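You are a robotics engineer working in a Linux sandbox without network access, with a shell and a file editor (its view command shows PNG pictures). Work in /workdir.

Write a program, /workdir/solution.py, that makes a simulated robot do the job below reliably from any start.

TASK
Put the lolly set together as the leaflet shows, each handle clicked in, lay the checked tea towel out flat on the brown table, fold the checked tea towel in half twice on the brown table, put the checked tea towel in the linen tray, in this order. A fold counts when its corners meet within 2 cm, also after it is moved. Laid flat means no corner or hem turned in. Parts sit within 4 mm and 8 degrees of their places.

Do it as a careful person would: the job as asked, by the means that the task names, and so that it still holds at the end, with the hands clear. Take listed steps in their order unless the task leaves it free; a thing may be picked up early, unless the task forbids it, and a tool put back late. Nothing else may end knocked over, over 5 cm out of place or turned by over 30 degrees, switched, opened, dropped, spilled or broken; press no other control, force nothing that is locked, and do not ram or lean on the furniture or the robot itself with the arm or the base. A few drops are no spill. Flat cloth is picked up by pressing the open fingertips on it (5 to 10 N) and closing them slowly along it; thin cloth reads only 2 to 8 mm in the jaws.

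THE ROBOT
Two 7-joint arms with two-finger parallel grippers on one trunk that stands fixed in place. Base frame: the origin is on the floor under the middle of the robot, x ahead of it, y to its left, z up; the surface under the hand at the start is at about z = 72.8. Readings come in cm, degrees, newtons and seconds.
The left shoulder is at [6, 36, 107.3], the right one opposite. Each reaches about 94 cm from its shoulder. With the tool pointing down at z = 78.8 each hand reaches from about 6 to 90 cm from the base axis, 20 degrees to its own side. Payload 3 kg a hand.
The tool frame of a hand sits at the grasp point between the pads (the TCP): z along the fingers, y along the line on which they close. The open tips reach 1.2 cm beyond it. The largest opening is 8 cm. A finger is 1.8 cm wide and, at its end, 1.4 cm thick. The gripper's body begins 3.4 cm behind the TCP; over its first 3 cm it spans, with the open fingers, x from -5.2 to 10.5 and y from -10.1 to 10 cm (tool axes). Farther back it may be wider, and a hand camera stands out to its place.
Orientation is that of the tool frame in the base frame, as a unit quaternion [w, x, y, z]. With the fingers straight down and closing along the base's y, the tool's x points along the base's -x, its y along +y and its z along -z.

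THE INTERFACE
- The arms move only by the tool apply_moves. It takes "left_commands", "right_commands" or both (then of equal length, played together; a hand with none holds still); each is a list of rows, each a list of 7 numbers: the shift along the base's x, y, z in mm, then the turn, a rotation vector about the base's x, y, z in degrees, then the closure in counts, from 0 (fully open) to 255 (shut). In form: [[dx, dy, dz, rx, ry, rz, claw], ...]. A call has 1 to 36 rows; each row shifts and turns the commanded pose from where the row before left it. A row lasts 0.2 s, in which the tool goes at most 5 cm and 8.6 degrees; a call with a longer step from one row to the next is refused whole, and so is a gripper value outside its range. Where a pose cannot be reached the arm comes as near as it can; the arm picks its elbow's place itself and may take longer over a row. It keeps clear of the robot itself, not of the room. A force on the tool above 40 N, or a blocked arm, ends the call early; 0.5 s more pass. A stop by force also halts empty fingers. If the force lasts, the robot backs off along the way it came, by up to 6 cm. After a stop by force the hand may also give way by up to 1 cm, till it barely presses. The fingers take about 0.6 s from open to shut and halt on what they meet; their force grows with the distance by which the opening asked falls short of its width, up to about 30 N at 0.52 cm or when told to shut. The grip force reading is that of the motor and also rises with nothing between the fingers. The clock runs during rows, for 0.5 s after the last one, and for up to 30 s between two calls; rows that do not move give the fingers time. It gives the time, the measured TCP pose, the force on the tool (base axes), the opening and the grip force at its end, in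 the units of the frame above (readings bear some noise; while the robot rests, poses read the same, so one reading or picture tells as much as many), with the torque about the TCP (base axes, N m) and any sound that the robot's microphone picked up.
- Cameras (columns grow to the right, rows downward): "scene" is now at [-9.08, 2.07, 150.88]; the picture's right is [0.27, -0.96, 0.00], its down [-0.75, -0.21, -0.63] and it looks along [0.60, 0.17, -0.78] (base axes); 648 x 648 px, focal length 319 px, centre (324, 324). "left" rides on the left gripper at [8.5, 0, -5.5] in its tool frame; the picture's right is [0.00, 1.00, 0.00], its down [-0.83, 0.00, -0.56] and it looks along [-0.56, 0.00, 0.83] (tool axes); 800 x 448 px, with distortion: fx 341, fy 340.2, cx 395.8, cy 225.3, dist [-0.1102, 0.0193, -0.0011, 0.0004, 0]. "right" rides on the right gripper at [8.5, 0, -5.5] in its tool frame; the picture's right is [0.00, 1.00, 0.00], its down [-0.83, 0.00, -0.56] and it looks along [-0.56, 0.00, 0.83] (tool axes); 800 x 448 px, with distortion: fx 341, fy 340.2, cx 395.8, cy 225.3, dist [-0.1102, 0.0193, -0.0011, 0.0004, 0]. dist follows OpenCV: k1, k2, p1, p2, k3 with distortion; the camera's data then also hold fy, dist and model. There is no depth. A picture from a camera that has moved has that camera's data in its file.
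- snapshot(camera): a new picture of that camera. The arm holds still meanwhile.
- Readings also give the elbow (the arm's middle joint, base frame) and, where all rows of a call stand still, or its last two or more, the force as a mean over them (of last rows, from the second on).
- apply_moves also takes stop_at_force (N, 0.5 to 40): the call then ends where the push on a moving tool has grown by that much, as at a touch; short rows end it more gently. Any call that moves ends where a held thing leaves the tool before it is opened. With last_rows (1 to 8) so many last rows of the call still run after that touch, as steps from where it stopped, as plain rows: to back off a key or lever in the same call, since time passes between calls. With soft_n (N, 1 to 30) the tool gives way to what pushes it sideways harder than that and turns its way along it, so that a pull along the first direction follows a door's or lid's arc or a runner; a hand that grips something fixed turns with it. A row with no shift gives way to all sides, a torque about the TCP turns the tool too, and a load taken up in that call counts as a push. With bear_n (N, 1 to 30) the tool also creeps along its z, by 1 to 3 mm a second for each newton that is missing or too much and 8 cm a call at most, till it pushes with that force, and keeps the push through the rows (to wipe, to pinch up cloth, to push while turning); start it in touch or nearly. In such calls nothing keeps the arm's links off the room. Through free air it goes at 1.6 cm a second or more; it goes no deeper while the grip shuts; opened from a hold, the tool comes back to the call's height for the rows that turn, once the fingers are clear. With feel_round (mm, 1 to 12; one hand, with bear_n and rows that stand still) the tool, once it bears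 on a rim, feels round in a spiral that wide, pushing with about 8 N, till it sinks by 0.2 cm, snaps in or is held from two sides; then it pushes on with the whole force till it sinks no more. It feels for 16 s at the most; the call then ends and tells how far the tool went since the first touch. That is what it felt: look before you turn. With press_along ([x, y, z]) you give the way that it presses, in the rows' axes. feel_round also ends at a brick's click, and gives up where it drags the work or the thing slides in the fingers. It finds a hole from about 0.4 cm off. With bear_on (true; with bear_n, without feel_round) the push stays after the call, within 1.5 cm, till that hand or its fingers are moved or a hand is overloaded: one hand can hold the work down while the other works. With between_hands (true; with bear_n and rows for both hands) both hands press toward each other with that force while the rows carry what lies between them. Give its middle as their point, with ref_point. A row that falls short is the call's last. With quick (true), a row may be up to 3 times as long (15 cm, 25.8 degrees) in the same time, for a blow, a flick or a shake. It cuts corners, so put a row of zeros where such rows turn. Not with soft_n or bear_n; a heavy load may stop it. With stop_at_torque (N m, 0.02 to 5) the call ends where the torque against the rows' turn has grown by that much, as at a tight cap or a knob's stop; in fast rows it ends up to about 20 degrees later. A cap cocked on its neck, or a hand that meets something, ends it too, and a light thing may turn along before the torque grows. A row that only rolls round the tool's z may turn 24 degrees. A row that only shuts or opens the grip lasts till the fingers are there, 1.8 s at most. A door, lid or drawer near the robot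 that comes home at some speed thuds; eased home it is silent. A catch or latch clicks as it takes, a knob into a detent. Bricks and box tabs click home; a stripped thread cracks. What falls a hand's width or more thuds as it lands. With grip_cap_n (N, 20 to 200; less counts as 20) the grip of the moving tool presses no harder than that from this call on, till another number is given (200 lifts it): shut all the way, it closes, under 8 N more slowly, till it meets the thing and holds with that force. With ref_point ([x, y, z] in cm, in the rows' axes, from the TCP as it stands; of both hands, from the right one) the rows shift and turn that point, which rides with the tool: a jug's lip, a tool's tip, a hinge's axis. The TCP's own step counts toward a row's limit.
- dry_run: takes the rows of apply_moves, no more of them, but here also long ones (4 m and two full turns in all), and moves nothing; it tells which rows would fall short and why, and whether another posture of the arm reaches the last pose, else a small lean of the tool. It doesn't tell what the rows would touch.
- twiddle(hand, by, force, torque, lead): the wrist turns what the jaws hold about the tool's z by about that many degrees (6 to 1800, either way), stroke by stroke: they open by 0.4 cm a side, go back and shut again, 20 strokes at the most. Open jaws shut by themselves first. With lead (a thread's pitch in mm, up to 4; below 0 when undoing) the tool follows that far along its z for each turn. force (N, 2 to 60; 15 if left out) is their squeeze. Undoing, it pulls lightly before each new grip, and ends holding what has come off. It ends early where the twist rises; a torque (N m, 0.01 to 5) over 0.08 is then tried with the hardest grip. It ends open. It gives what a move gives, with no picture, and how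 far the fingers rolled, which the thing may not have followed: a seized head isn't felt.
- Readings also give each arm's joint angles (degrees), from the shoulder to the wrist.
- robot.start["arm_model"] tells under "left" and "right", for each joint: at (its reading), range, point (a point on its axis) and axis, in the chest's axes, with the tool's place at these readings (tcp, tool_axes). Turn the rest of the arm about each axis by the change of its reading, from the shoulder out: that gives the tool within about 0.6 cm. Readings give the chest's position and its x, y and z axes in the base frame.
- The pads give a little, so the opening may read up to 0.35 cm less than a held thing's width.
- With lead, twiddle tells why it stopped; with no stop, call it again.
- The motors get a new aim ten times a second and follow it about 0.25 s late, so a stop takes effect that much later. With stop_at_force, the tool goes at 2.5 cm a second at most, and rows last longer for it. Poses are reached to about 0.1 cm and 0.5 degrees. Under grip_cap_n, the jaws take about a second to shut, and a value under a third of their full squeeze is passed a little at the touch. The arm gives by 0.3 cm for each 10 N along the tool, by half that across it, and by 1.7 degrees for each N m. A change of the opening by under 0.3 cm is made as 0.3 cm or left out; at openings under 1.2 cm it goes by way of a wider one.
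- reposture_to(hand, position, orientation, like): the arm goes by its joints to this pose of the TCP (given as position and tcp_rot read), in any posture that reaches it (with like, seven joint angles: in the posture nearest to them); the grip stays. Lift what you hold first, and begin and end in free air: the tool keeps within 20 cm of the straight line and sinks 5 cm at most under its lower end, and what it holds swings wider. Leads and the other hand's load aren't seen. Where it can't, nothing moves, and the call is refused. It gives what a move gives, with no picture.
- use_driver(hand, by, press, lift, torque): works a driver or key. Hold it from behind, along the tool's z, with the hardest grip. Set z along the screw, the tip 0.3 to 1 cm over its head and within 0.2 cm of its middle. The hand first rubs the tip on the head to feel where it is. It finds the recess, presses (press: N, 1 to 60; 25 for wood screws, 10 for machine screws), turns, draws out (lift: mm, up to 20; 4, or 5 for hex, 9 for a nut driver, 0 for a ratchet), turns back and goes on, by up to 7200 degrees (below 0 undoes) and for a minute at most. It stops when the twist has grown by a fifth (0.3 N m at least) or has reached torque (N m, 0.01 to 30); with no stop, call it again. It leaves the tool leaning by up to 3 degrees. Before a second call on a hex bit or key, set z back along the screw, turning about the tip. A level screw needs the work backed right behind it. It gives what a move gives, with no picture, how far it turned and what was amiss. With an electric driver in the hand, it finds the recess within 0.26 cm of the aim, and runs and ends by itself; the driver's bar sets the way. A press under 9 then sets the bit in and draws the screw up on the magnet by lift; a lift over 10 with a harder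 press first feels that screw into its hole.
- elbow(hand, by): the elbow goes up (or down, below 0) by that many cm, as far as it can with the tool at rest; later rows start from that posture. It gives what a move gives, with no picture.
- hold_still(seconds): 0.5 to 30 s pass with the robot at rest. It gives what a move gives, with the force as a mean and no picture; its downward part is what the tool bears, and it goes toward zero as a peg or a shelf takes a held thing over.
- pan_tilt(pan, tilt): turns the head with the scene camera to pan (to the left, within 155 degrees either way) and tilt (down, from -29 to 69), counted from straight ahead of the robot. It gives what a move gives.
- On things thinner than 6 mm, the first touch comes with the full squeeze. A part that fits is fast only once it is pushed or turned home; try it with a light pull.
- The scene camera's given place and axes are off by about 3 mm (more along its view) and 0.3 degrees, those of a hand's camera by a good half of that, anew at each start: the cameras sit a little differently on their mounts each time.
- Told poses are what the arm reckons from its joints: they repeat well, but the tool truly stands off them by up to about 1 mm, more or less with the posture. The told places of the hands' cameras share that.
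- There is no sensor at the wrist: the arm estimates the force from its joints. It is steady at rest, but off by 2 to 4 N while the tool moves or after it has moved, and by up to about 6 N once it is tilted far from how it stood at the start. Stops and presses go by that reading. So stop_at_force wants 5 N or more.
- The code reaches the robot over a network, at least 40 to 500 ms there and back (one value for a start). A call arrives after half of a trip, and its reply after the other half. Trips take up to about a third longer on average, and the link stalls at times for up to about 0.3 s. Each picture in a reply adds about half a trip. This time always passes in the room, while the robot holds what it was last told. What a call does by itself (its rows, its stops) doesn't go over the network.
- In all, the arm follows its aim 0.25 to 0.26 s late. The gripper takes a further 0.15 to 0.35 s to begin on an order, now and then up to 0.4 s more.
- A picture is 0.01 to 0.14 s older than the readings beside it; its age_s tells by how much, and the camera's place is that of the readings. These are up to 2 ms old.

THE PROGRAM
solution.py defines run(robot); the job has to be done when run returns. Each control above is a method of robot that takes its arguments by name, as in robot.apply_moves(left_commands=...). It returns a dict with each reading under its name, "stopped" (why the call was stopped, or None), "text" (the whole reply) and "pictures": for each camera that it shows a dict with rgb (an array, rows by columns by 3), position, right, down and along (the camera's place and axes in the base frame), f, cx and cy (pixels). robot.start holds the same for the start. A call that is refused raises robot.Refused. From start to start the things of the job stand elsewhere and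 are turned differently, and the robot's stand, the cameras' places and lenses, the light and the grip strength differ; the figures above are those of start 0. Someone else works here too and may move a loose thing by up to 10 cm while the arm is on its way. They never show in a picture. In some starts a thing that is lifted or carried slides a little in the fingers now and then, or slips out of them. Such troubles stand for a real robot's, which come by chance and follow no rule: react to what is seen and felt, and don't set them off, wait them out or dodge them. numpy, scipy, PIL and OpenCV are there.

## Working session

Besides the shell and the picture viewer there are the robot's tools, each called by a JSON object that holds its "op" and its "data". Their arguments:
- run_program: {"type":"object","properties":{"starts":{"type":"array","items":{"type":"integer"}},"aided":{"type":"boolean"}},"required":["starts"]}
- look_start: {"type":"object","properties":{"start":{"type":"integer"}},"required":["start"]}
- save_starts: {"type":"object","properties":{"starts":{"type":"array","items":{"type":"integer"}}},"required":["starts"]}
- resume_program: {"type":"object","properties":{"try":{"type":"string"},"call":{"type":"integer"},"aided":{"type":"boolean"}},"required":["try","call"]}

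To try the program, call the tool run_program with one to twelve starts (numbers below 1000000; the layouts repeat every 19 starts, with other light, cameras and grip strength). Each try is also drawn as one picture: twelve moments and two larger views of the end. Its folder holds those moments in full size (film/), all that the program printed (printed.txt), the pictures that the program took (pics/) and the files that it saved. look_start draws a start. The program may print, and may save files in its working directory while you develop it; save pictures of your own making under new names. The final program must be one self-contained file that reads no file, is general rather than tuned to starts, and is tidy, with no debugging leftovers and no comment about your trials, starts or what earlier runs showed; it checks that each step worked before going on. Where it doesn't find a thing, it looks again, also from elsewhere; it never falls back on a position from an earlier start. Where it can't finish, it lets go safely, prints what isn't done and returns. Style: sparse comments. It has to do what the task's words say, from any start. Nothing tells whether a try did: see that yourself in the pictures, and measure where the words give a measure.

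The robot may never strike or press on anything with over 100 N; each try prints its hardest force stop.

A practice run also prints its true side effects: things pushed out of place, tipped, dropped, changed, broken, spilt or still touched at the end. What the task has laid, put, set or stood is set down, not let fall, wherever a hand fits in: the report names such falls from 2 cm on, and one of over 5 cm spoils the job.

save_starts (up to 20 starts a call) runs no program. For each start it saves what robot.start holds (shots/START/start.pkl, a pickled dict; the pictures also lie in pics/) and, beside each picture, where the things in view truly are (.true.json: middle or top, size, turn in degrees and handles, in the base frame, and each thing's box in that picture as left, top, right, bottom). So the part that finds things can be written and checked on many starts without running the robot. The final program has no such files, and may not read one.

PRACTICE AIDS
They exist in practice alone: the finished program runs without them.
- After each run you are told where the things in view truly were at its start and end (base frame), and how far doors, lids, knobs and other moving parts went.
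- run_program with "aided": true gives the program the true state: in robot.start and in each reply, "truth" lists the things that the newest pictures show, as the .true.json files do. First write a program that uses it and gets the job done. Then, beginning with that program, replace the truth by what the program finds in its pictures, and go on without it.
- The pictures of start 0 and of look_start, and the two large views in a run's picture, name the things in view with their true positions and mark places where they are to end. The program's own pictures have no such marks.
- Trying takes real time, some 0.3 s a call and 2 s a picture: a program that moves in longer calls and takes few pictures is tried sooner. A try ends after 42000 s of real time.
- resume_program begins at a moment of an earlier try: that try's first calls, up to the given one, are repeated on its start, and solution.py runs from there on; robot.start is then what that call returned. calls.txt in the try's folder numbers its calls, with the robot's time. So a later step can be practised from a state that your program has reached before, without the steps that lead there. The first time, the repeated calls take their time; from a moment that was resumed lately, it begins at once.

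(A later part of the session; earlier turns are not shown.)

```bash
cd /workdir; cat src/05_rig.py src/18_room.py src/30_cloth.py
```

```text
class Rig:
    """The robot, driven by absolute poses."""

    def __init__(self, robot):
        self.robot = robot
        self.state, self.table, self.clicked = robot.start, None, False
        self.arms = {h: Arm(robot.start, h) for h in HANDS}
        self.asked = {h: OPEN for h in HANDS}
        self.mounts = {h: inverse(self.pose(h)) @ self.shoot(h).told for h in HANDS}
        self.mount_errors = {h: np.eye(4) for h in HANDS}

    def pose(self, hand):
        return read_pose(self.state, hand)

    def place(self, hand):
        return np.array(self.state[hand + "_position"], float)

    def opening(self, hand):
        return float(self.state[hand + "_gripper_width"])

    def force(self, hand):
        return np.array(self.state[hand + "_wrist_force"], float)

    def joints(self, hand):
        return np.array(self.state[hand + "_joint angles"], float)

    def shoot(self, camera):
        return Picture(self.robot.snapshot(camera=camera)["pictures"][camera], camera)

    def look(self, camera):
        picture = self.shoot(camera)
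        picture.table = self.table
        if camera in HANDS:
            picture.tool, picture.opening = picture.told @ inverse(self.mounts[camera]), self.opening(camera)
            picture.pose = picture.told @ self.mount_errors[camera]
        return picture

    def row(self, hand, shift=(0, 0, 0), turn=(0, 0, 0)):
        claw = float(np.clip(255 * (1 - self.asked[hand] / OPEN), 0, 255))
        return [*(10.0 * float(s) for s in shift), *map(float, turn), claw]

    def send(self, rows, **options):
        self.state = self.robot.apply_moves(**{h + "_commands": r for h, r in rows.items()}, **options)
        self.clicked |= bool(re.search("^heard.*(snap|click)", self.state["text"], re.MULTILINE))
        return self.state["stopped"]

    def play(self, tracks, widths=None, **options):
        """Runs through one pose a row for each hand, and one opening if given; returns why it stopped early, or None."""
        count = len(next(iter(tracks.values())))
        for first in range(0, count, 36):
            rows = {}
            for hand, track in tracks.items():
                now, rows[hand] = self.pose(hand), []
                for k, goal in enumerate(track[first:first + 36], first):
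                    shift, turn = goal[:3, 3] - now[:3, 3], rotvec(goal[:3, :3] @ now[:3, :3].T)
                    share = 1 / max(1, norm(shift) / 4.95, norm(turn) / 8.55)
                    self.asked[hand] = widths[k] if widths else self.asked[hand]
                    rows[hand].append(self.row(hand, shift * share, turn * share))
                    now = blend(now, goal, share)
            stopped = self.send(rows, **options)
            if stopped:
                return stopped
        return None

    def move_both(self, goals, speed=4.0, turn=8.0, settle=1, smooth=1, **options):
        """Straight moves through each hand's list of poses, in step with each other, averaged over `smooth` rows."""
        ways = {h: [self.pose(h)] + (g if isinstance(g, list) else [g]) for h, g in goals.items()}
        tracks = {h: [] for h in ways}
        for leg in range(len(next(iter(ways.values()))) - 1):
            spans = np.array([gap(way[leg], way[leg + 1]) for way in ways.values()])
            count = max(1, int(np.ceil((spans / [speed, turn]).max())))
            for hand, way in ways.items():
                tracks[hand] += [blend(way[leg], way[leg + 1], (k + 1) / count) for k in range(count)]
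        for hand, way in ways.items():
            track = np.array(way[:1] * (smooth - 1) + tracks[hand] + way[-1:] * (settle + smooth - 1))
            tracks[hand] = [frame(track[k - smooth:k, :3, 3].mean(0), track[k - 1, :3, :3]) for k in range(smooth, len(track) + 1)]
        return self.play(tracks, **options)

    def move(self, hand, goal, **options):
        return self.move_both({hand: goal}, **options)

    def probe(self, hand, goal, speed, force):
        """Moves toward the goal until something stops the hand twice at one place; tells whether it did."""
        for _ in range(6):
            before = self.place(hand)
            if not self.move(hand, goal, speed=speed, stop_at_force=force):
                return False
            if norm(self.place(hand) - before) < 0.15:
                break
            speed = min(speed, 0.16)
        return True

    def swing(self, ways, speed):
        """Follows each hand's poses, slowly where it sinks near the table, and ends in the posture of its last joints."""
        steps = np.array([[(*gap(a, b), (a[2, 3] - b[2, 3]) * (b[2, 3] < TABLE_HEIGHT + 16)) for a, b in zip(poses, poses[1:])]
                          for poses, _ in ways.values()])
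        rows = np.concatenate([[0], np.cumsum((steps / [speed, 8.2, 1.5]).max((0, 2)) + 1e-6)])
        marks = np.interp(np.linspace(0, rows[-1], int(rows[-1]) + 2)[1:-1], rows, np.arange(len(rows)))
        stopped = self.play({h: [blend(*poses[int(m):int(m) + 2], m % 1) for m in marks] + [poses[-1]] * 2
                             for h, (poses, _) in ways.items()})
        for hand, (poses, joints) in ways.items():
            drift = np.diff(self.arms[hand].balls([self.joints(hand), joints[-1]]), axis=0)[0]
            if not stopped and (norm(drift).max() > 9 or not self.is_at(hand, poses[-1])):
                if self.place(hand)[2] > TABLE_HEIGHT + 20:
                    self.reposture(hand, poses[-1], joints[-1])
                elif drift[3, 2] > 1:
                    self.state = self.robot.elbow(hand=hand, by=float(drift[3, 2]))
                    log("  elbow", hand, drift[3], np.diff(self.arms[hand].balls([self.joints(hand), joints[-1]]), axis=0)[0][3], gap(self.pose(hand), poses[-1]))  #D
        return stopped

    def in_reach(self, stops):
        """Whether the arms, from their present postures, can go through the given pairs of poses."""
        ways = {hand: [self.pose(hand)] + [stop[hand] for stop in stops] for hand in HANDS}
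        rows = {h + "_commands": [self.row(h, b[:3, 3] - a[:3, 3], rotvec(b[:3, :3] @ a[:3, :3].T)) for a, b in zip(way, way[1:])]
                for h, way in ways.items()}
        return "fall short" not in self.robot.dry_run(**rows)["text"]

    def is_at(self, hand, goal, within=0.5):
        shift, turn = gap(self.pose(hand), goal)
        return shift < within and turn < 6 * within

    def reposture(self, hand, goal, joints=None):
        joints = self.arms[hand].solve(goal)[0][0] if joints is None else joints
        x, y, z, w = Rotation.from_matrix(goal[:3, :3]).as_quat().tolist()
        try:
            self.state = self.robot.reposture_to(hand=hand, position=goal[:3, 3].tolist(),
                                                 orientation=[w, x, y, z], like=joints.tolist())
        except self.robot.Refused:
            if not self.is_at(hand, goal):
                raise Failure(f"the {hand} arm finds no way to its goal") from None

    def grip(self, hands, width, wait=1, **options):
        hands = [hands] if isinstance(hands, str) else list(hands)
        for hand in hands:
            self.asked[hand] = width
        self.send({h: [self.row(h)] * (1 + wait) for h in hands}, **options)
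        return self.opening(hands[0])

    def rest(self, seconds=0.5):
        self.state = self.robot.hold_still(seconds=seconds)

    def turn_head(self, pan, tilt):
        self.state = self.robot.pan_tilt(pan=float(pan), tilt=float(tilt))


class Room:
    """What stands where, and moves of the arms that keep clear of it."""

    def __init__(self, rig):
        self.rig = rig
        self.table = self.rim = self.tray = self.leaflet = self.stand = self.block = None
        self.loose, self.seated, self.carried, self.pinched = [], {}, {}, {}
        self.heap, self.felt = np.zeros((0, 3)), False

    @property
    def z(self):
        return TABLE_HEIGHT if self.table is None else self.table.pose[2, 3]

    def things(self, but=None):
        fixed = [self.tray, self.leaflet, self.stand, self.block]
        return [t for t in fixed + self.loose + list(self.seated.values()) if t is not None and t is not but]

    def obstacles(self, but=None):
        return np.vstack([np.zeros((1, 3))] + [t.skin for t in self.things(but)])

    def hand_room(self, parts, points):
        return min(clearance(parts, points), *(p.lowest - self.z for p in parts))

    def arm_room(self, hand, joints, points):
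        balls = self.rig.arms[hand].balls(joints)[0]
        high = points[points[:, 2] > balls[:, 2].min() - ARM_RADIUS - 4]
        return norm(balls[:, None] - high).min(initial=balls[:, 2].min() - self.z) - ARM_RADIUS

    def room_between(self, joints):
        """Distance from each arm to the other arm and hand."""
        balls = {h: self.rig.arms[h].balls(joints[h])[0] for h in HANDS}
        room = norm(balls["left"][:, None] - balls["right"]).min() - 2 * ARM_RADIUS
        for hand in HANDS:
            body = Thing(GRIPPER, self.rig.arms[hand].tool_at(joints[hand]))
            room = min(room, body.distance(balls[OTHER[hand]]).min() - ARM_RADIUS)
        return room

    def solids(self, hand, tool):
        parts = hand_parts(tool, self.rig.asked[hand])
        if hand in self.carried:
            shape, hold = self.carried[hand]
            parts.append(Thing(shape, tool @ inverse(hold)))
        return parts

    def raised(self, pose, level):
        return shifted(pose, max(0.0, self.z + level - pose[2, 3]) * Z)

    def ways(self, hand, start, goal):
        """Ways from one pose with its joints to another, which rise over what stands between.

        The tool turns as evenly turning joints would turn it. With a part in the hand, the ways that
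        keep it low and far from the table's rim come first.
        """
        arm, relief, shares = self.rig.arms[hand], self.relief(), np.linspace(0, 1, 41)
        poses = np.array(arm.path(start[1], goal[1], start[0], goal[0], shares))
        solids = self.solids(hand, np.eye(4))
        cloud = np.unique(skin_of(solids).round(), axis=0) @ poses[:, :3, :3].transpose(0, 2, 1)
        tracks, (a, b), found = [poses[:, :3, 3]], poses[[0, -1], :3, 3], []
        if hand in self.carried:
            for bulge, (early, late) in itertools.product((0, 7, -7, 14, -14, 21, -21), ((0, 1), (0, 0.5), (0.5, 1))):
                s = ramp(shares, early, late)[:, None]
                tracks.append(a + s * (b - a) + bulge * np.sin(np.pi * s) * unit(np.cross(b - a, Z)))
        for track, spare in itertools.product(tracks, (0, 8, 18)):
            points = track[:, None] + cloud
            lift = (self.z + relief(points) - points[..., 2]).max(1) + spare + 1.5 * (hand not in self.carried) * np.sin(np.pi * shares)
            lift = ndimage.maximum_filter1d(np.maximum(lift, 0), 3)
            track = track + (lift - 50 * np.abs(shares[:, None] - shares)).max(1, keepdims=True) * Z
            load = track + poses[:, :3, :3] @ solids[-1].middle
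            risk = load[:, 2] + (0.7 * np.maximum(18 - self.rim_distance(load), 0) if hand in self.carried else 0)
            found.append((risk.max() + risk.mean() + 0.04 * norm(np.diff(load, axis=0)).sum() + 0.1 * spare, track))
        steps = np.clip(np.arange(-4, len(shares) + 4), 0, len(shares) - 1)
        for _, track in sorted(found, key=lambda way: way[0]):
            way = poses[steps]
            way[:, :3, 3] = np.vstack([np.linspace(a, track[0], 5)[:-1], track, np.linspace(track[-1], b, 5)[1:]])
            joints, slack = arm.solve(way, start[1] + shares[steps, None] * (goal[1] - start[1]), 12)
            if slack.min() >= 0:
                yield way, joints

    def mutual_room(self, now, ways):
        room = 3.0
        for k in range(1, len(next(iter(ways.values()))[0]), 2):
            tools, joints = ({h: ways[h][part][k] if h in ways else now[h][part] for h in HANDS} for part in (0, 1))
            room = min(room, self.room_between(joints))
            if gap(*tools.values())[0] < 40:
                room = clearance(self.solids("left", tools["left"]), skin_of(self.solids("right", tools["right"])), room)
        return room

    def route(self, now, goals):
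        """The first ways to the goals on which the arms have room, and that room."""
        points, chosen, least = self.obstacles(), {}, np.inf
        for hand in sorted(goals, key=lambda h: h not in self.carried):
            best = -np.inf, None
            for way in itertools.islice(self.ways(hand, now[hand], goals[hand]), 30):
                rooms = np.array([self.arm_room(hand, joints, points) for joints in way[1]])
                room = min(rooms[:7].min() + max(1.0, 1.5 - rooms[0]), rooms[7:-6].min(), rooms[-6:].min() + 1.0)
                if room > best[0] and len(chosen) + 1 == len(goals):
                    room = min(room, self.mutual_room(now, {**chosen, hand: way}))
                if room > best[0] + 0.2:
                    best = room, way
                if room > 1.2:
                    break
            if best[1] is None:
                return best
            least, chosen[hand] = min(least, best[0]), best[1]
        return least, chosen

    def travel(self, goals, seeds=None):
        """Takes the hands to their goals, one after the other if need be."""
        rig, best, stops = self.rig, (-np.inf, []), {}
        for hand, goal in goals.items():
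            (joints,), (slack,) = rig.arms[hand].solve(goal, (seeds or {}).get(hand))
            if slack < 0:
                raise Failure(f"a goal is out of the {hand} arm's reach")
            if not rig.is_at(hand, goal, 0.2):
                stops[hand] = goal, joints
        homes = {h: (self.home(h), rig.arms[h].solve(self.home(h))[0][0]) for h in stops if h not in self.carried}
        orders = [[stops] if stops else []]
        if len(stops) == 2:
            orders += [[{a: stops[a]}, {b: stops[b]}] for a, b in OTHER.items()]
            orders += [[{b: homes[b]}, {a: stops[a]}, {b: stops[b]}] for a, b in OTHER.items() if b in homes]
        elif homes:
            orders.append([homes, stops])
        for posture, order in itertools.product((rig.joints, lambda h: rig.arms[h].solve(rig.pose(h))[0][0]), orders):
            now, legs, room = {h: (rig.pose(h), posture(h)) for h in HANDS}, [], np.inf
            for leg in order:
                free, ways = self.route(now, leg)
                now, legs, room = {**now, **leg}, legs + [ways], min(room, free)
            if room > best[0] + 0.3:
                best = room, legs
            if room > 1.0:
                break
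        log("travel", list(goals), round(best[0], 1), [list(w) for w in best[1]]) if best[0] < 1.2 or len(best[1]) > 1 else 0  #D
        if best[0] < 0.3:
            raise Failure("there is no clear way for the arms")
        for ways in best[1]:
            [log("    high", h, *(round(f([self.solids(h, t)[-1].middle[2] - self.z for t in ways[h][0]]), 1) for f in (np.mean, np.max))) for h in ways if h in self.carried]  #D
            self.check(rig.swing(ways, 2.5 if set(ways) & set(self.carried) else 4.6), {h: way[0][-1] for h, way in ways.items()})
< truncated lines 283-294 >
...:
        if stopped:
            raise Failure(f"a move was stopped: {stopped}")
        if not all(self.rig.is_at(h, goal, 0.6) for h, goal in goals.items()):
            log(self.rig.state["text"])  #D
            raise Failure("a hand did not get to its goal")

    def home(self, hand):
        return down([42, 50 * SIDE[hand], self.z + 48], 0, 20)

    def park(self, hands=HANDS):
        rig = self.rig
        for _ in range(4):
            with contextlib.suppress(Failure):
                return self.travel({h: self.home(h) for h in hands})
            log("PARK escape")  #D
            for hand in hands:
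                way = [shifted(rig.pose(hand), 4 * Z + out * unit(self.home(hand)[:3, 3] - rig.place(hand))) for out in (0, 7)]
                if not rig.move(hand, way, speed=1.5) and not rig.is_at(hand, way[-1], 3.0):
                    with contextlib.suppress(Failure):
                        rig.reposture(hand, shifted(way[-1], 10 * Z))
        raise Failure("the arms do not get clear")

    def vantage(self, hand, target, distance, yaw, lean=-12):
        """The reachable pose nearest to the wished one from which a hand's camera looks at the target."""
        poses, costs = [], []
        for turn, tilt, scale in itertools.product((0, 20, -20, 45, -45), (0, 12, -12, 24, -24, 40), (1, 0.8, 1.2)):
            tool = down((0, 0, 0), yaw + turn, lean + tilt)
            camera = tool @ self.rig.mounts[hand]
            poses.append(shifted(tool, target - scale * distance * camera[:3, 2] - camera[:3, 3]))
            costs.append(abs(turn) + abs(tilt) + 60 * abs(scale - 1))
        joints, slack = self.rig.arms[hand].solve(poses)
        points = self.obstacles()
        for k in np.argsort(costs + 2 * np.maximum(22 - slack, 0)):
            if slack[k] > 3 and min(self.hand_room(hand_parts(poses[k], OPEN), points),
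                                    self.arm_room(hand, joints[k], points),
                                    self.room_between({hand: joints[k], OTHER[hand]: self.rig.joints(OTHER[hand])})) > 2.5:
                return poses[k]
        return None

    def look_at(self, hand, target, distance, yaws, lean=-12):
        pictures = []
        for yaw in yaws:
            pose = self.vantage(hand, target, distance, yaw, lean)
            if pose is not None:
                self.travel({hand: pose})
                pictures.append(self.rig.look(hand))
        return pictures

    def hidden(self, picture):
        """Pixels in which the robot or a thing hides the table."""
        rig, things = self.rig, hiders(picture, self.things(self.tray))
        arms = np.zeros((picture.height, picture.width), np.uint8)
        for hand in set(HANDS) - {picture.camera}:
            things += hand_parts(rig.pose(hand), rig.opening(hand))
            for ball in [*rig.arms[hand].balls(rig.joints(hand))[0], *rig.arms[hand].housings(rig.joints(hand))]:
                Thing(BALL, frame(ball)).draw(picture, arms)
        return shadow(picture, things, 3) | (arms > 0)

    def towel_site(self, but=()):
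        """The best place for the open towel, its long side across."""
        sites = np.array([frame((x, y, 0), rot(Z, turn)) for turn, x, y in
                          itertools.product(range(-9, 10, 3), np.arange(19, 27, 0.5), range(-8, 22))])
        corners = np.array([apply(site, CORNERS) for site in sites])
        points = apply(inverse(self.table.pose), np.vstack([t.skin for t in self.things() if t not in but]))
        points = points[points[:, 2] < 2]
        free = np.array([(np.abs(apply(inverse(site), points)) - CORNERS[0])[:, :2].max(1).min() for site in sites])
        reach = np.max([self.rig.arms[h].span(apply(self.table.pose, corners[:, k])) for k, h in enumerate(HANDS)], 0)
        lacks = np.maximum([5 - free, 4.5 - corners[..., 0].min(1), (reach - 82) / 2], 0)
        k = np.argmin((lacks ** 2).sum(0) + 0.1 * reach)
        return self.table.pose @ sites[k]

    def rim_site(self, but=()):
        """The place on the table's rim, in front of the robot, behind which there is room for the towel folded once."""
        front = apply(inverse(self.table.pose), 15 * X)[1]
        sites = [self.table.pose @ frame((-1.2, front + left, 0)) for left in range(16)]
        points = skin_of(t for t in self.things() if t not in but)
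        lacks = [max(4.5 - Thing(LANE, site).distance(points).min(), 0) for site in sites]
        cramps = [max(29 - self.elbow_room(site), 0) for site in sites]
        return sites[np.argmin(np.square(lacks) + np.square(cramps) + np.arange(16))]

    def elbow_room(self, site):
        return min(self.rig.arms[h].span(apply(site, [-3, 10.5 * SIDE[h], 0])) for h in HANDS)

    def calibrate_cameras(self):
        pictures = {h: [] for h in HANDS}
        for width in (5.0, 1.5):
            self.rig.grip(HANDS, width)
            for hand in HANDS:
                pictures[hand].append(self.rig.look(hand))
        for hand in HANDS:
            error, share = calibrate_mount(pictures[hand])
            log("mount", error[:3, 3], share)  #D
            if share > 0.4:
                self.rig.mount_errors[hand] = error

    def find_furniture(self):
        for pan, tilt in ((0, 45), (15, 40), (-15, 50)):
            self.rig.turn_head(pan, tilt)
            picture = self.rig.look("scene")
            self.table = self.rig.table = self.table or find_table(picture, self.z)
            if self.table:
                self.tray = self.tray or find_tray(picture, self.table)
                self.leaflet = self.leaflet or find_leaflet(picture, self.table)
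                self.heap = find_heap(picture, self.table)
            if self.tray and self.leaflet:
                return
        if self.table is None:
            raise Failure("the table was not found")

    def feel_table(self, pictures):
        """Finds the table's height by a touch where the pictures show it bare."""
        plan, rig = Plan(self.table.pose, (0, 48), (-63, 10), 0.5), self.rig
        bare = np.max([plan.lay(p, colour_map(p, "brown")) for p in pictures], 0) > 0.5
        bare &= np.max([plan.lay(p, colour_map(p, c)) for p in pictures for c in ("orange", "green", "blue")], 0) < 0.5
        taken = plan.points[morph(~bare, cv2.MORPH_OPEN, 1)]
        spots, rim, free = self.free_spots((40, 68), (-60, 10))
        free = np.min([free, cKDTree(taken).query(spots)[0], 2 * rim], 0)
        tools = [down(spots[k] + TIP * Z, yaw) for k in np.argsort(-free)[:12] for yaw in (0, 30, -30, 60, -60, 90)]
        points, rig.asked["right"] = np.vstack([self.obstacles(), taken + 6 * Z]), 1.5
        touch = max((tool for tool, slack in zip(tools, rig.arms["right"].solve([shifted(t, 16 * Z) for t in tools])[1])
                     if slack > 8), key=lambda tool: clearance(hand_parts(tool, 1.5), points), default=tools[0])
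        self.travel({"right": shifted(touch, 16 * Z)})
        rig.move("right", shifted(touch, 2.5 * Z), speed=0.5, stop_at_force=8)
        if not rig.probe("right", shifted(touch, -2.5 * Z), 0.2, 6) or not rig.is_at("right", touch, 2.4):
            raise Failure("the table is not where it was seen")
        rise, self.felt = (rig.place("right")[2] - touch[2, 3]) * Z, True
        for thing in [self.table] + self.things():
            thing.pose = shifted(thing.pose, rise)
        self.go({"right": shifted(touch, 16 * Z)})

    def rim_distance(self, points):
        local = apply(inverse(self.table.pose), points)
        return np.min([local[:, 0], 70 - local[:, 0], 64 - np.abs(local[:, 1])], 0)

    def free_spots(self, xs, ys):
        """Places on the table and the distance of each from its rim and from the nearest thing."""
        spots = Plan(frame(self.z * Z), xs, ys, 2.0).points.reshape(-1, 3)
        taken = cKDTree(np.vstack([self.obstacles(), self.heap])[:, :2])
        return spots, self.rim_distance(spots), taken.query(spots[:, :2])[0]

    def relief(self):
        """A function that tells how high over the table a hand has to keep at given points."""
        plan = Plan(frame(), (0, 140), (-130, 130), 1.0)
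        heights = np.full(plan.points.shape[:2], 2.0, np.float32)
        points = np.vstack([self.obstacles() + 2 * Z, self.heap + 1.5 * Z])
        columns, rows = np.clip(plan.cells(points).round().astype(int), 0, (139, 259)).T
        np.maximum.at(heights, (rows, columns), points[:, 2] - self.z)
        heights = cv2.dilate(heights, disc(2))
        return lambda places: sample(heights, plan.cells(places), cv2.INTER_NEAREST)


# ---------------------------------------------------------------- seeing the towel

def sides_of(corners):
    return norm(np.roll(corners, -1, 0) - corners)


def inwards_of(corners):
    return unit(unit(np.roll(corners, 1, 0) - corners) + unit(np.roll(corners, -1, 0) - corners))


class Corner:
    def __init__(self, tip, inward, angle):
        self.tip, self.inward, self.angle = tip, inward, angle


class Outline:
    """The towel's rim as a picture shows it on the table, anticlockwise in even steps."""

    STEP = 0.25

    def __init__(self, room, picture, height=0.2):
        self.plan = plan = Plan(room.table.pose, (-3, 66), (-62, 62), 0.2)
        points = plan.points + height * Z
        pixels = picture.project(points)
        seen = picture.inside(pixels, 2) & (picture.depth(points) > 0)
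        seen &= sample(room.hidden(picture).astype(np.uint8), pixels, cv2.INTER_NEAREST) == 0
        stripes = sample(colour_map(picture, "check"), pixels)
        cloth = morph(seen & (np.maximum(sample(colour_map(picture, "cloth"), pixels), stripes) > 0.5), cv2.MORPH_OPEN, 1)
        self.mask = ndimage.binary_fill_holes(largest(cloth, stripes + 0.01))
        self.area = float(self.mask.sum() * plan.cell ** 2)
        if self.area < 2 or self.area > 60 and stripes[self.mask].mean() < 0.02:
            raise Failure("the towel is not to be seen")
        self.shade = np.log(sample(picture.rgb[..., 0], pixels) + 8.0, dtype=np.float32)
        self.hems = plan.points[self.mask & morph(morph(seen & ~cloth, cv2.MORPH_OPEN, 5), cv2.MORPH_DILATE, 1)]
        rim = cv2.findContours(self.mask.astype(np.uint8), cv2.RETR_EXTERNAL, cv2.CHAIN_APPROX_NONE)[0][0][::-1, 0]
        rim = ndimage.gaussian_filter1d(rim.astype(float), 1.0, axis=0, mode="wrap")
        way = np.concatenate([[0], np.cumsum(norm(np.diff(rim, axis=0)))]) * plan.cell
        rim = np.column_stack([np.interp(np.arange(0, way[-1], self.STEP), way, c) for c in rim.T])
        self.points = plan.place(rim)
        self.sure = sample(ndimage.binary_erosion(seen, iterations=3).astype(np.uint8), rim, cv2.INTER_NEAREST) > 0

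    def covers(self, points):
        return sample(self.mask.astype(np.uint8), self.plan.cells(points), cv2.INTER_NEAREST) > 0

    def corners(self, blunt=130):
        """The tips of the rim, with the way into the cloth and the angle between the edges."""
        reach = int(5 / self.STEP)
        ahead, behind = (unit(sum(np.roll(self.points, -side * k, 0) - self.points for k in range(2, reach, 2)))
                         for side in (1, -1))
        angles = np.degrees(np.arctan2(np.cross(ahead, behind)[:, 2], (ahead * behind).sum(1))) % 360
        tips = (angles == ndimage.minimum_filter1d(angles, reach, mode="wrap")) & (angles < blunt)
        tips &= ndimage.minimum_filter1d(self.sure, reach + 1, mode="wrap")
        return [Corner(self.points[k], rot(Z, angles[k] / 2) @ ahead[k], angles[k]) for k in np.flatnonzero(tips)]

    def weave(self, spot, radius):
        """The direction of the stripes round a spot, as a bearing between -45 and 45."""
        near = (norm(self.plan.points - spot) < radius) & morph(self.mask, cv2.MORPH_ERODE, 3)
        offsets, turns = self.plan.points[near] - spot, np.arange(0, 180, 3)
        if len(offsets) < 100:
            raise Failure("the towel does not lie where it was drawn")
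        shades = (self.shade[near] - self.shade[near].mean()) * np.cos(norm(offsets) / radius * np.pi / 2)
        phases = 2j * np.pi * offsets @ np.array([heading(turn) for turn in turns]).T
        strength = np.max([np.abs(shades @ np.exp(phases / period)) for period in (3.2, 3.6, 4.0, 4.4)], axis=0)
        return np.degrees(np.angle(strength ** 4 @ np.exp(4j * np.radians(turns)))) / 4

    def sheet(self):
        """Frame and size of the least rectangle round the towel."""
        middle, turn, length, width = rectangle(self.points)
        return frame(middle, rot(Z, wrap(turn - 90, 180))), length, width

    def corner_like(self, tip, inward, within):
        """The corner that best matches the expected one."""
        near = [c for c in self.corners(150) if norm(c.tip - tip) < within and angle_between(c.inward, inward) < 75]
        if not near:
            raise Failure("a corner of the towel is not where it should be")
        return min(near, key=lambda c: (c.tip - tip) @ inward + 0.5 * norm(c.tip - tip) + max(c.angle - 95, 0) / 15)

    def square(self, tip, inward):
        """Where the hems of a corner meet when they are drawn straight on, whatever becomes of the tip itself."""
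        local = (self.hems - tip) @ np.column_stack([inward, np.cross(Z, inward), Z])
        local = local[(np.abs(norm(local) - 8.5) < 4) & (local[:, 0] > 0)]
        sides, fits = [local[side * local[:, 1] > 1] for side in (1, -1)], []
        if min(map(len, sides)) < 8:
            return tip
        for turn in range(-24, 25, 2):
            normals = np.array([heading(turn - 45), heading(turn + 45)])
            offsets = [np.median(side @ normal) for side, normal in zip(sides, normals)]
            misfit = sum(np.minimum(np.abs(s @ n - o), 0.5).mean() for s, n, o in zip(sides, normals, offsets))
            fits.append((misfit, (np.array(offsets) - 0.1) @ normals))
        misfit, meeting = min(fits, key=lambda f: f[0])
        return tip + rot(Z, bearing(inward)) @ meeting * (norm(meeting) < 3.5)

    def reach(self, tip, inward):
        """How far the cloth sticks out beyond a point near one of its corners."""
        return float(np.max((tip - self.hems[norm(self.hems - tip) < 4]) @ inward, initial=-4))

    def bound(self, tip, *ways):
        """The corner of the right angle, its sides running the given ways, that just takes in the cloth near a tip."""
        return tip - sum(self.reach(tip, way) * way for way in ways)

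    def span(self, corner, depth):
        """Middle and width of the cloth across a corner, as far in as fingers at that depth reach."""
        across, steps = np.cross(Z, corner.inward), np.arange(-4, 4.01, 0.2)
        lines = corner.tip + np.linspace(0, depth + 0.9, 8)[:, None, None] * corner.inward + steps[:, None] * across
        covered = np.append(steps[self.covers(lines).any(0)], 0.0)
        return corner.tip + depth * corner.inward + across * (covered.min() + covered.max()) / 2, np.ptp(covered)
```

```bash
cd /workdir; python3 dev/sm.py 114 | cut -c1-230; echo; python3 dev/sm.py 111 | cut -c1-200
```

```text
start20 924r h44 s57 t44 c395 [.2 3.4 .5 .6 5.8] I t34 c426 [1.1 5.0 .2 .5 13.2] WIPE WIPE c456 [.2 5.2 1.7 .5 11.9] c463 !T does not come to lie flat 2141r
    h57 s57 t49 c527 [.5 1.1 .1 1.1 1.9] I t40 c559 [.4 .2 .6 1.2 .4] WIPE c578 [1.1 .2 .4 .4 1.2] I t40 c610 [-.1 .6 .3 1.6 .3] WIPE c630 [1.1 .6 .3 .5 1.1] c660 FOLD1[.3 1.3 -.1 .6 1.2] 1.1 3.1 c661 !the first fold is askew 3478
    h31 h56 s57 t49 c744 [.5 1.4 -.3 .4 2.1] I t40 c776 [.8 .7 -.1 .2 .7] WIPE c794 [.6 .9 .0 .2 .9] c822 FOLD1[.1 .6 .2 1.2 .2] 0.5 2.3 c843 !a hand did not get to its goal 4802r
    h31 h31 h31 h36 h45 c950 !T is not in the left hand 5655r
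    h31
start21 901r h53 s57 t43 c389 [.7 .7 1.7 .4 6.1] I t40 c422 [-.0 .7 .3 .7 .8] c450 FOLD1[1.0 .5 .1 .5 .3] 0.7 1.1 c451 !the first fold is askew 2170r
    h31 h31 h53 s57 t49 c548 [.4 .4 .5 1.6 2.1] I t41 c580 [.1 .1 .8 .6 .4] WIPE c598 [.1 .1 .1 .6 .6] c626 FOLD1[1.7 .9 -.1 .7 .5] 0.7 1.0 c627 !the first fold is askew 3559r
    h31 h31 h56 s57 t49 c725 [7.7 -.3 -.7 -1.0 inf] I MISSED c745 [7.3 -.3 .1 -.5 inf] WIPE c759 [5.0 .1 -.3 -.7 inf] c762 !T does not come to lie flat 4680r
    h50 s57 c798 !the right arm finds no way to its go 4941r
   
start23 462r c285 !a stand is not where it was 930r
    h53 s57 t49 c398 [.1 .7 -.5 .5 2.7] I t41 c431 [.3 .9 .3 -.0 .6] WIPE c449 [.3 .5 .3 .1 .5] c477 FOLD1[-.6 .8 -.0 .5 .3] 0.6 0.7 c498 !a hand did not get to its goal 2476r
    h31 h55 s57 t49 c582 [.2 -.0 1.2 .9 2.7] I t41 c614 [.3 .5 .6 .2 .1] c642 FOLD1[-.3 .3 .2 .5 .6] 0.2 0.5 c663 !a hand did not get to its goal 3719r
    h31 h56 s57 t49 c745 [-.9 1.1 .7 .0 inf] I t40 c776 [-.0 3.0 .6 .1 1.3] WIPE c794 [.1 5.0 1.2 .1 7.7] c801 !T does not come to lie flat 4823r
    h51 s57 t45 c875 [2.6 1.9 .3 2.2 inf] I t34 c907 [.2 2.9 -.2 1.4 .9] WIPE WIPE c936 [.7 1.1 .7 .5 1.4] I t39 c969 [.2 1.8 1.5 .6 6.1] WIPE WIPE c998 [.1 1.8 1.3 .6 4.5] c1005 !T does not come to lie flat 5961r
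   
start25 966r h31 h31 h50 s57 t49 c453 [.2 1.2 2.7 1.4 6.4] I t39 c486 [.8 1.5 .7 1.7 .9] WIPE WIPE WIPE c528 [.4 1.1 .7 1.1 1.8] I t40 c562 [.3 1.8 .7 2.1 1.3] WIPE WIPE c598 [.3 .9 .6 .2 1.4] c605 !T does not come to lie flat 309
    h54 s57 t49 c673 !a hand did not get to its goal 3680r
    h31 h55 s57 t49 c769 [1.1 .5 .3 .9 2.6] I t40 c801 [.6 .1 .7 1.2 .7] WIPE c822 [.5 .1 .7 .8 .7] c850 FOLD1[-.2 1.5 -.1 .1 1.0] 1.9 1.5 c851 !the first fold is askew 4890r
    h31 h31 h31 h31 h31 h31
start26 1092r h50 s57 t44 c383 [.2 5.0 3.3 -.1 6.4] I t39 c416 [.1 1.9 .3 .3 3.2] WIPE c434 [.3 .3 1.1 .3 4.7] I t38 c468 [.8 1.4 1.7 .4 3.4] WIPE WIPE WIPE c509 [.4 1.3 1.2 .4 2.6] c516 !T does not come to lie flat 2801r
    h53 s57 t44 c578 [3.8 1.2 .6 -.1 9.1] I t38 c612 [1.8 1.1 .2 1.0 4.9] WIPE WIPE WIPE c653 [1.9 1.2 .0 3.2 5.1] c660 !T does not come to lie flat 3758r
    h56 s57 t49 c726 [.7 1.6 2.7 -.6 7.0] I t39 c757 [.7 .1 1.6 -.2 .7] WIPE c776 [.8 .1 .7 -.2 .6] c804 FOLD1[-.1 1.0 -.3 .3 .5] 3.6 2.3 c849 PACKET[18.3 18.0 26.3] 2.3 c864 FOLD2 2.5 c900 PACKET[16.6 15.9 26.5] 2.0 c901 SUCCESS 
    c931 !no corner of T can be taken 5325r
    c950 !no corner of T can be taken 5352r
    c968 !no corner of T can be taken 5377r
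    c986 !no corner of T can be taken 5401r
    c1006 !no corner of T can be taken 5429r
    c1025 !no corner of T can be taken 5456r
    c1043 !no corner of T can be taken 5480r
    c1062 !no corner of T can be taken 5505r
    c1082 !no corner of T can be taken 5533r
    c1101 !no corner of T can be taken 5560r
    c1120 !no corner of T can be taken 5586r
    c1139 !no corner of T can be taken 5613r
    c1157 !no corner of T can be taken 5636r
    c1174 !no corner of T can be taken 5660r
    c1193 !no corner of T can be taken 5686r
    c1212 !no corner of T can be taken 5716r
    c1230 !no corner of T can be taken 5743r
    c1249 !no corner of T can be taken 5776r
    c1269 !no corner of T can be taken 5813r
    c1289 !no corner of T can be taken 5850r
    c1308 !no corner of T can be taken 5885r
   
start27 878r h49 s57 t44 c371 [.6 1.9 2.8 -.1 5.2] I t39 c405 [.6 .8 .5 .5 3.6] WIPE c423 [.6 .7 .7 .4 3.5] I t39 c455 [-.1 1.0 .1 .5 4.1] WIPE c474 [-.5 .9 .1 .3 inf] c477 !T does not come to lie flat 2343r
    h49 s57 t49 c544 [1.1 .1 .0 2.7 4.3] I c551 !the hands cannot get at T 3005r
    h57 c582 !the left arm finds no way to its goa 3225r
   
start32 888r h55 s50 h31 h49 s57 t49 c409 [-.0 1.7 5.0 -.4 8.3] I t39 c441 [-.9 -.3 .1 -.5 inf] I t39 c470 [-.6 .5 .4 -.4 inf] c473 !T does not come to lie flat 2670r
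    h55 s57 t49 c540 [.7 1.1 -.6 .9 2.7] I t40 c573 [.0 1.5 .1 .6 .4] WIPE c593 [-.1 .5 .2 .5 1.2] I t41 c625 [.2 .4 .1 .6 1.7] c632 !T does not come to lie flat 3739r
    h53 s57 t49 c708 [.3 .3 1.4 .1 1.9] I t41 c740 [.8 .9 .5 .3 2.6] WIPE WIPE c768 [.4 .9 .5 .1 2.4] I t38 c800 [.2 1.3 1.7 .3 3.9] WIPE WIPE c831 [.4 -.6 1.7 .3 4.2] c838 !T does not come to lie flat 4991r
    h55 s57 c870 !a hand did not get to its goal 5209r
    h31 h53 s57 t49 c957 [.3 1.1 6.2 .5 12.9] I
start36 964r h54 s57 t44 c398 [.2 1.5 2.6 .2 3.9] I MISSED c418 [-.0 .7 2.9 .1 5.9] WIPE c437 [-.0 3.6 2.3 .5 inf] c440 !T does not come to lie flat 2021r
    h52 s57 t45 c502 [.9 .6 1.1 3.2 10.8] I t41 c535 [-.0 1.4 .1 1.4 .3] WIPE WIPE c566 [.2 1.3 -.1 .1 .3] c573 !T does not come to lie flat 3078r
    h31 h54 s57 t46 c653 [-.6 2.3 2.1 -.1 inf] I t36 c681 [1.2 3.3 -.1 .5 8.3] WIPE WIPE c710 [.5 2.6 -.1 .2 7.6] c717 !T does not come to lie flat 4156r
    h31 h43 h31 h42 h31 h37 h31 c849 !T does not come open 5429r
    h61 s57 t49 c915 !a hand did not get to its goal 5956r
   
start37 1296r h46 s57 t42 c484 [.2 3.4 1.3 -.2 6.7] I t32 c516 [.2 3.7 .2 .4 11.3] WIPE c536 [.5 3.2 -.1 -.1 8.5] c543 !T does not come to lie flat 2470r
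    h51 s57 c576 !a hand did not get to its goal 2825r
    h47 s57 c626 !T is not in the right hand 3219r
    h31 h31 h56 s57 t49 c732 [1.1 .4 -.0 .7 1.7] I t41 c763 [1.3 .7 .5 .3 .6] WIPE c782 [.5 .8 .5 .5 .5] c810 FOLD1[.2 1.0 -.0 .6 .4] 0.7 2.6 c831 !a hand did not get to its goal 4750r
    h31 h31 h31 h58 c913 !T is not in the right hand 5396r
    h56 s58 t45
start38 954r h44 h31 h52 s57 t49 c405 [-.5 1.2 3.9 1.2 inf] I t40 c433 [1.3 -.0 .5 .3 2.6] WIPE c451 [1.7 .4 .7 1.2 8.2] c458 !T does not come to lie flat 2641r
    h31 h42 h31 h57 s57 t49 c578 [.4 1.4 6.7 .9 12.1] I t40 c610 [.8 -.1 .9 .1 .8] WIPE c628 [.7 -.1 .5 .1 .8] c656 FOLD1[.7 1.5 .3 .9 1.1] 1.9 3.3 c657 !the first fold is askew 4363r
    h31 h31 h31 h59 s57 t49 c775 [1.3 .2 .1 2.4 2.7] I t40 c806 [.6 -.1 .5 .6 .4] c834 FOLD1[.8 1.8 -.3 .5 .7] 1.9 0.9 c835 !the first fold is askew 5712r
    h31
start47 841r h61 s57 t49 c358 [.4 1.7 3.3 -0.9 7.3] I t39 c389 [.1 1.4 -.1 .4 .4] WIPE c407 [.1 .7 .4 .3 1.9] I t40 c441 [.1 1.5 -.1 .2 .4] WIPE c459 [.0 .8 1.0 .2 2.8] c466 !T does not come to lie flat 2276r
    h58 s57 t49 c555 [2.4 -.1 .5 .8 6.3] I t38 c587 [1.6 -.0 .3 4.0 6.2] WIPE WIPE c614 [3.4 .0 .2 2.7 6.4] c621 !T does not come to lie flat 3403r
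    h31 h56 s57 t49 c705 [.7 .5 2.9 .0 3.8] I t41 c736 [.6 -.1 .6 .4 .1] c764 FOLD1[.2 .6 -.1 .2 1.1] 1.5 2.1 c809 PACKET[19.1 18.8 26.3] 3.1 c824 FOLD2 2.9 c859 PACKET[17.3 17.6 26.3] 3.5 c860 SUCCESS 3.5 5051r
    h31 h31 h61 s57 t49
start49 1004r h31 h44 s57 t49 c417 c418 !T has not opened out 2099r
    h48 s57 t49 c483 c484 !T has not opened out 2914r
    h54 s57 t49 c548 c549 !T has not opened out 3481r
    h52 s55 h31 h45 s52 h31 h46 s53 h31 h45 s57 t46 c725 [1.7 1.1 -.2 .2 5.2] I t33 c756 [.9 2.0 .1 .6 6.7] WIPE WIPE c785 [1.9 2.1 .8 -.1 inf] c788 !T does not come to lie flat 5764r
    h31

start17 1002r h54 s57 t43 c422 [2.0 2.7 5.6 5.6] I MISSED c444 [3.4 3.4 5.4 5.4] I t39 c469 !T is not in the right hand 1795r
    h61 c493 !a corner of T is not where it should 2087r
   
start22 1037r h61 c327 !the left camera cannot be brought ov 1237r
    h47 s57 t49 c394 [.9 1.4 2.3 2.3] I t39 c424 [.2 .6 .6 .1] c452 FOLD1 2.0 1.7 c491 PACKET[19.7 18.9 26.4] 3.3 c492 !the second fold is askew 3029r
    h61 c510 !the left camera cannot be brought ov 3236r
    h61 c532 !the right camera cannot be brought o 3563r
   
start24 1074r h50 s57 t49 c417 [.9 1.4 3.1 3.1] I t39 c446 [.1 .4 .2 .2] c474 FOLD1 0.7 0.7 c489 !a hand did not get to its goal 2125r
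    h38 h40 h61 s46 h61 s57 t49 c616 [1.4 1.4 1.4 1.4] I t39 c646 [.1 .5 .2 .5]
start25 884r h41 h52 s57 t49 c411 [1.4 1.4 1.5 1.4] I t39 c442 [1.4 1.4 1.4 1.4] I t39 c471 [1.4 1.4 1.4 1.4] I t39 c502 [1.4 1.4 1.4 1.4] I t39 c532 [1.4 1.4 1.4 1.4] I t39 c563 [1.4 1.4 1.4 1.4] I t
    h58 s57 t49 c661 [1.4 1.4 2.2 2.2] I t39 c691 [1.4 1.4 1.4 1.4] I t39 c721 [1.4 1.4 1.4 1.4] I t39
start31 1041r h39 h58 s57 t49 c412 [.2 1.4 2.5 2.5] I MISSED c433 [.4 1.4 1.4 .3] I t39 c464 [.4 .5 .4 .4] c492 FOLD1 0.6 1.2 c530 PACKET[18.8 19.0 26.4] 1.6 c543 FOLD2 1.7 c575 PACKET[17.2 16.9 26.6]
start32 887r h48 s46 h51 s54 h50 s57 c380 !a corner of T is not where it should 1736r
    h56 s57 t49 c447 [1.6 1.4 2.1 2.1] I t39 c478 [1.3 .6 .6 .9] I t38 c508 [1.4 .3 .3 .7] I t39 c538 [1.4 .2 1.4 .7] I t39 c568 [1.2 .2 .8 .7] I t39 c598 [1.3 .7 .7 .7] I t39 c628 [1.6 .5 2.5 2.5] c6
   
start33 1014r h38 h46 s57 t41 c463 [2.1 2.1 12.3 12.3] I t39 c495 [1.1 1.2 1.2 .8] I t39 c525 [.5 .8 1.1 1.1] I t39 c555 [.7 .6 .8 .7] c583 FOLD1 2.3 2.5 c584 !the first fold is askew 3051r
    h38 h54 s57 t49 c665 [1.4 .6 2.0 2.0] I t39 c697 [1.0 .2 .5 2.4] I
start34 1111r h57 s57 c399 !a corner of T is not where it should 1505r
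    h50 s57 t49 c466 [1.2 .0 2.1 2.1] I t39 c497 [.5 .7 .5 .5] c525 FOLD1 0.5 0.8 c563 PACKET[18.8 18.9 27.0] 2.0 c577 FOLD2 2.3 c599 !a hand did not get to its goal 3415r
    h61 c632 !a corner of T is not where it should 3779r
    h61 c654 !a corner of T is not where it should 4065r
   
start38
start47
start48 1392r h41 h54 s57 t49 c552 [1.5 1.4 1.8 1.8] I t39 c581 [1.4 1.4 1.4 1.4] I t39 c610 [1.4 1.4 10.8 10.8] I t39 c640 [7.1 7.1 6.2 6.2] I t34 c672 [1.9 1.5 4.0 4.0] I t39 c703 [1.4 1.0 3.5 3.5] 
    h52
start49 1007r h61 s57 t49 c384 [.3 .5 1.8 1.8] I t38 c414 [.6 1.4 1.4 .2] I t39 c444 [.7 1.4 1.4 .4] I MISSED c466 [.1 2.2 .5 .4] I t39 c496 [2.8 2.8 .3 1.4] I t39 c526 [1.4 1.4 1.4 1.4] I MISSED c548
    h59 s57 t49 c615 [1.1 1.9 1.2 1.2] I t39 c646 [.1 1.4 1.4 .3] I t39 c677 [1.0 1.4 1.4 .9] I t39
```

```bash
cd /workdir; grep -E "flaps|measured|FLAWS|corner (left|right)" runs/114_start20/log.txt | cut -c1-260 | sed -n 1,14p; ls dev | tr '\n' ' '; ls runs | sed 's/_start.*//' | uniq | tr '\n' ' '
```

```text
[141 263s 356r] TROUBLE a move was stopped: stopped in row 14 (right hand): the held thing left the tool; the commanded pose is now the measured one
[339 672s 958r] corner right [-8.04  0.57] -2 angle 94 off 1.1 | -5.3,3.8,0.1 1.4,-4.2,0.6 12.4,20.7,0.1 -1.5,12.8,5.8 0.24 tcp
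[354 709s 1142r] corner left [ 5.09 22.05] -106 angle 114 off 2.1 | -0.1,-17.9,20.8 12.9,-15.9,0.1 3.6,20.4,0.1 -1.1,-0.5,0.1 0.35 tcp [ -0.1 -20.1  20.6]
[367 759s 1402r] flaps 37 | 7.5,-19.3,7.2 -16.0,-8.7,0.1 7.6,27.6,8.2 -13.7,12.7,0.2 0.5 tcp [ 7.5 29.4  7.1] [  7.5 -21.5   7. ]
[371 766s 1436r] corner left [-13.51  12.63] -11 angle 98 off 0.5 | 7.5,-19.3,7.2 -16.0,-8.7,0.1 9.7,29.4,1.2 -13.6,12.7,0.2 0.53 tcp [  7.5 -21.5   7. ]
[401 842s 1747r] measured 15.4,23.0 14.3,-24.4 -19.8,-23.6 -20.2,21.9 sides [47.33 34.13 45.54 35.63] lacks [ 0.18  2.87 -0.39 -0.03] | -19.5,-19.2,0.4 11.2,-23.1,0.1 15.3,23.1,0.1 -20.2,21.8,0.2 0.87 tcp
[401 842s 1747r] FLAWS [0.18 3.42 0.54 0.58] 5.76
[432 921s 1982r] measured 16.4,19.7 14.3,-18.3 -21.6,-24.1 -18.2,23.6 sides [38.07 36.38 47.82 34.86] lacks [ 1.1  -0.09 -0.91  0.53] | -21.6,-24.2,1.4 8.7,-17.7,0.2 16.2,16.2,0.1 -17.9,23.5,0.1 0.88 tcp
[432 921s 1982r] FLAWS [1.11 5.01 0.24 0.53] 13.23
[462 996s 2140r] measured 17.9,20.3 15.6,-19.1 -20.9,-24.2 -17.4,23.6 sides [39.43 36.95 47.91 35.39] lacks [ 0.16 -0.43 -0.16  0.5 ] | -20.7,-23.9,1.4 8.8,-18.7,0.1 18.2,19.5,0.1 -16.9,23.6,0.1 0.92 tcp
[462 996s 2140r] FLAWS [0.16 5.21 1.67 0.49] 11.87
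[469 1009s 2153r] corner right [-16.32  23.19] -59 angle 99 off 0.6 | -20.7,-23.9,1.4 8.8,-18.7,0.1 18.2,19.5,0.1 -16.9,23.6,0.1 0.92 tcp
[481 1047s 2273r] corner left [ 3.72 11.73] -93 angle 97 off 0.6 | 0.8,-1.5,1.1 3.6,11.8,0.2 3.4,-15.7,2.1 0.5,-19.6,33.5 0.29 tcp [  0.  -20.1  33.4]
[494 1095s 2454r] flaps -33 | -21.8,12.7,0.1 7.5,29.9,7.2 -22.7,-8.6,0.1 7.3,-20.7,8.1 0.54 tcp [ 7.5 29.4  7. ] [  7.5 -21.7   7.8]
a.png b.png build.sh bx.sh c1.py col.pkl ctx.py e.py ed.py fake.py fk2.py hm.py l.sh last.sh lay.pkl lib.py ll.sh lr.sh m1.py m10.py m11.py m12.py m13.py m14.py m15.py m16.py m17.py m18.py m19.py m2.py m20.py m21.py m22.py m23.py m24.py m25.py m26.py m27.py m28.py m29.py m3.py m30.py m31.py m4.py m5.py m6.py m7.py m8.py m9.py mont.py par.sh pk.sh pv.py rims.pkl sh.sh sm.py t1.py t10.py t11.py t12.py t13.py t14.py t2.py t3.py t4.py t5.py t6.py t7.py t8.py t9.py tools.py v.py v2.py v3.py v4.py v5.py v6.py v7.py v8.py w1.py w10.py w11.py w12.py w13.py w2.py w3.py w4.py w5.py w6.py w7.py w8.py w9.py x1.py x10.py x11.py x12.py x13.py x14.py x2.py x20.py x21.py x22.py x23.py x23b.py x24.py x25.py x25b.py x26.py x27.py x3.py x4.py x5.py x6.py x7.py x8.py x9.py xe.py xg.py xg0.py xh.py xh0.py xh1.py xi.py xi0.py xi1.py xj.py xj1.py xm.py xt.py xu.py y1.py y2.py y3.py y4.py y5.py y6.py y7.py z.py zh.sh zz.sh 002 003 004 005 006 007 008 009 010 011 012 013 014 015 016 017 018 019 020 021 022 023 024 025 026 027 028 029 030 031 032 033 034 035 036 037 038 039 040 041 042 043 044 045 046 047 048 049 050 051 052 053 054 055 056 057 058 059 060 061 062 063 064 065 066 067 068 069 070 071 072 073 074 075 076 077 078 079 080 081 082 083 084 085 086 087 088 089 090 091 092 093 094 095 096 098 099 100 101 102 103 104 105 106 107 108 109 110 111 112 113 114 
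```

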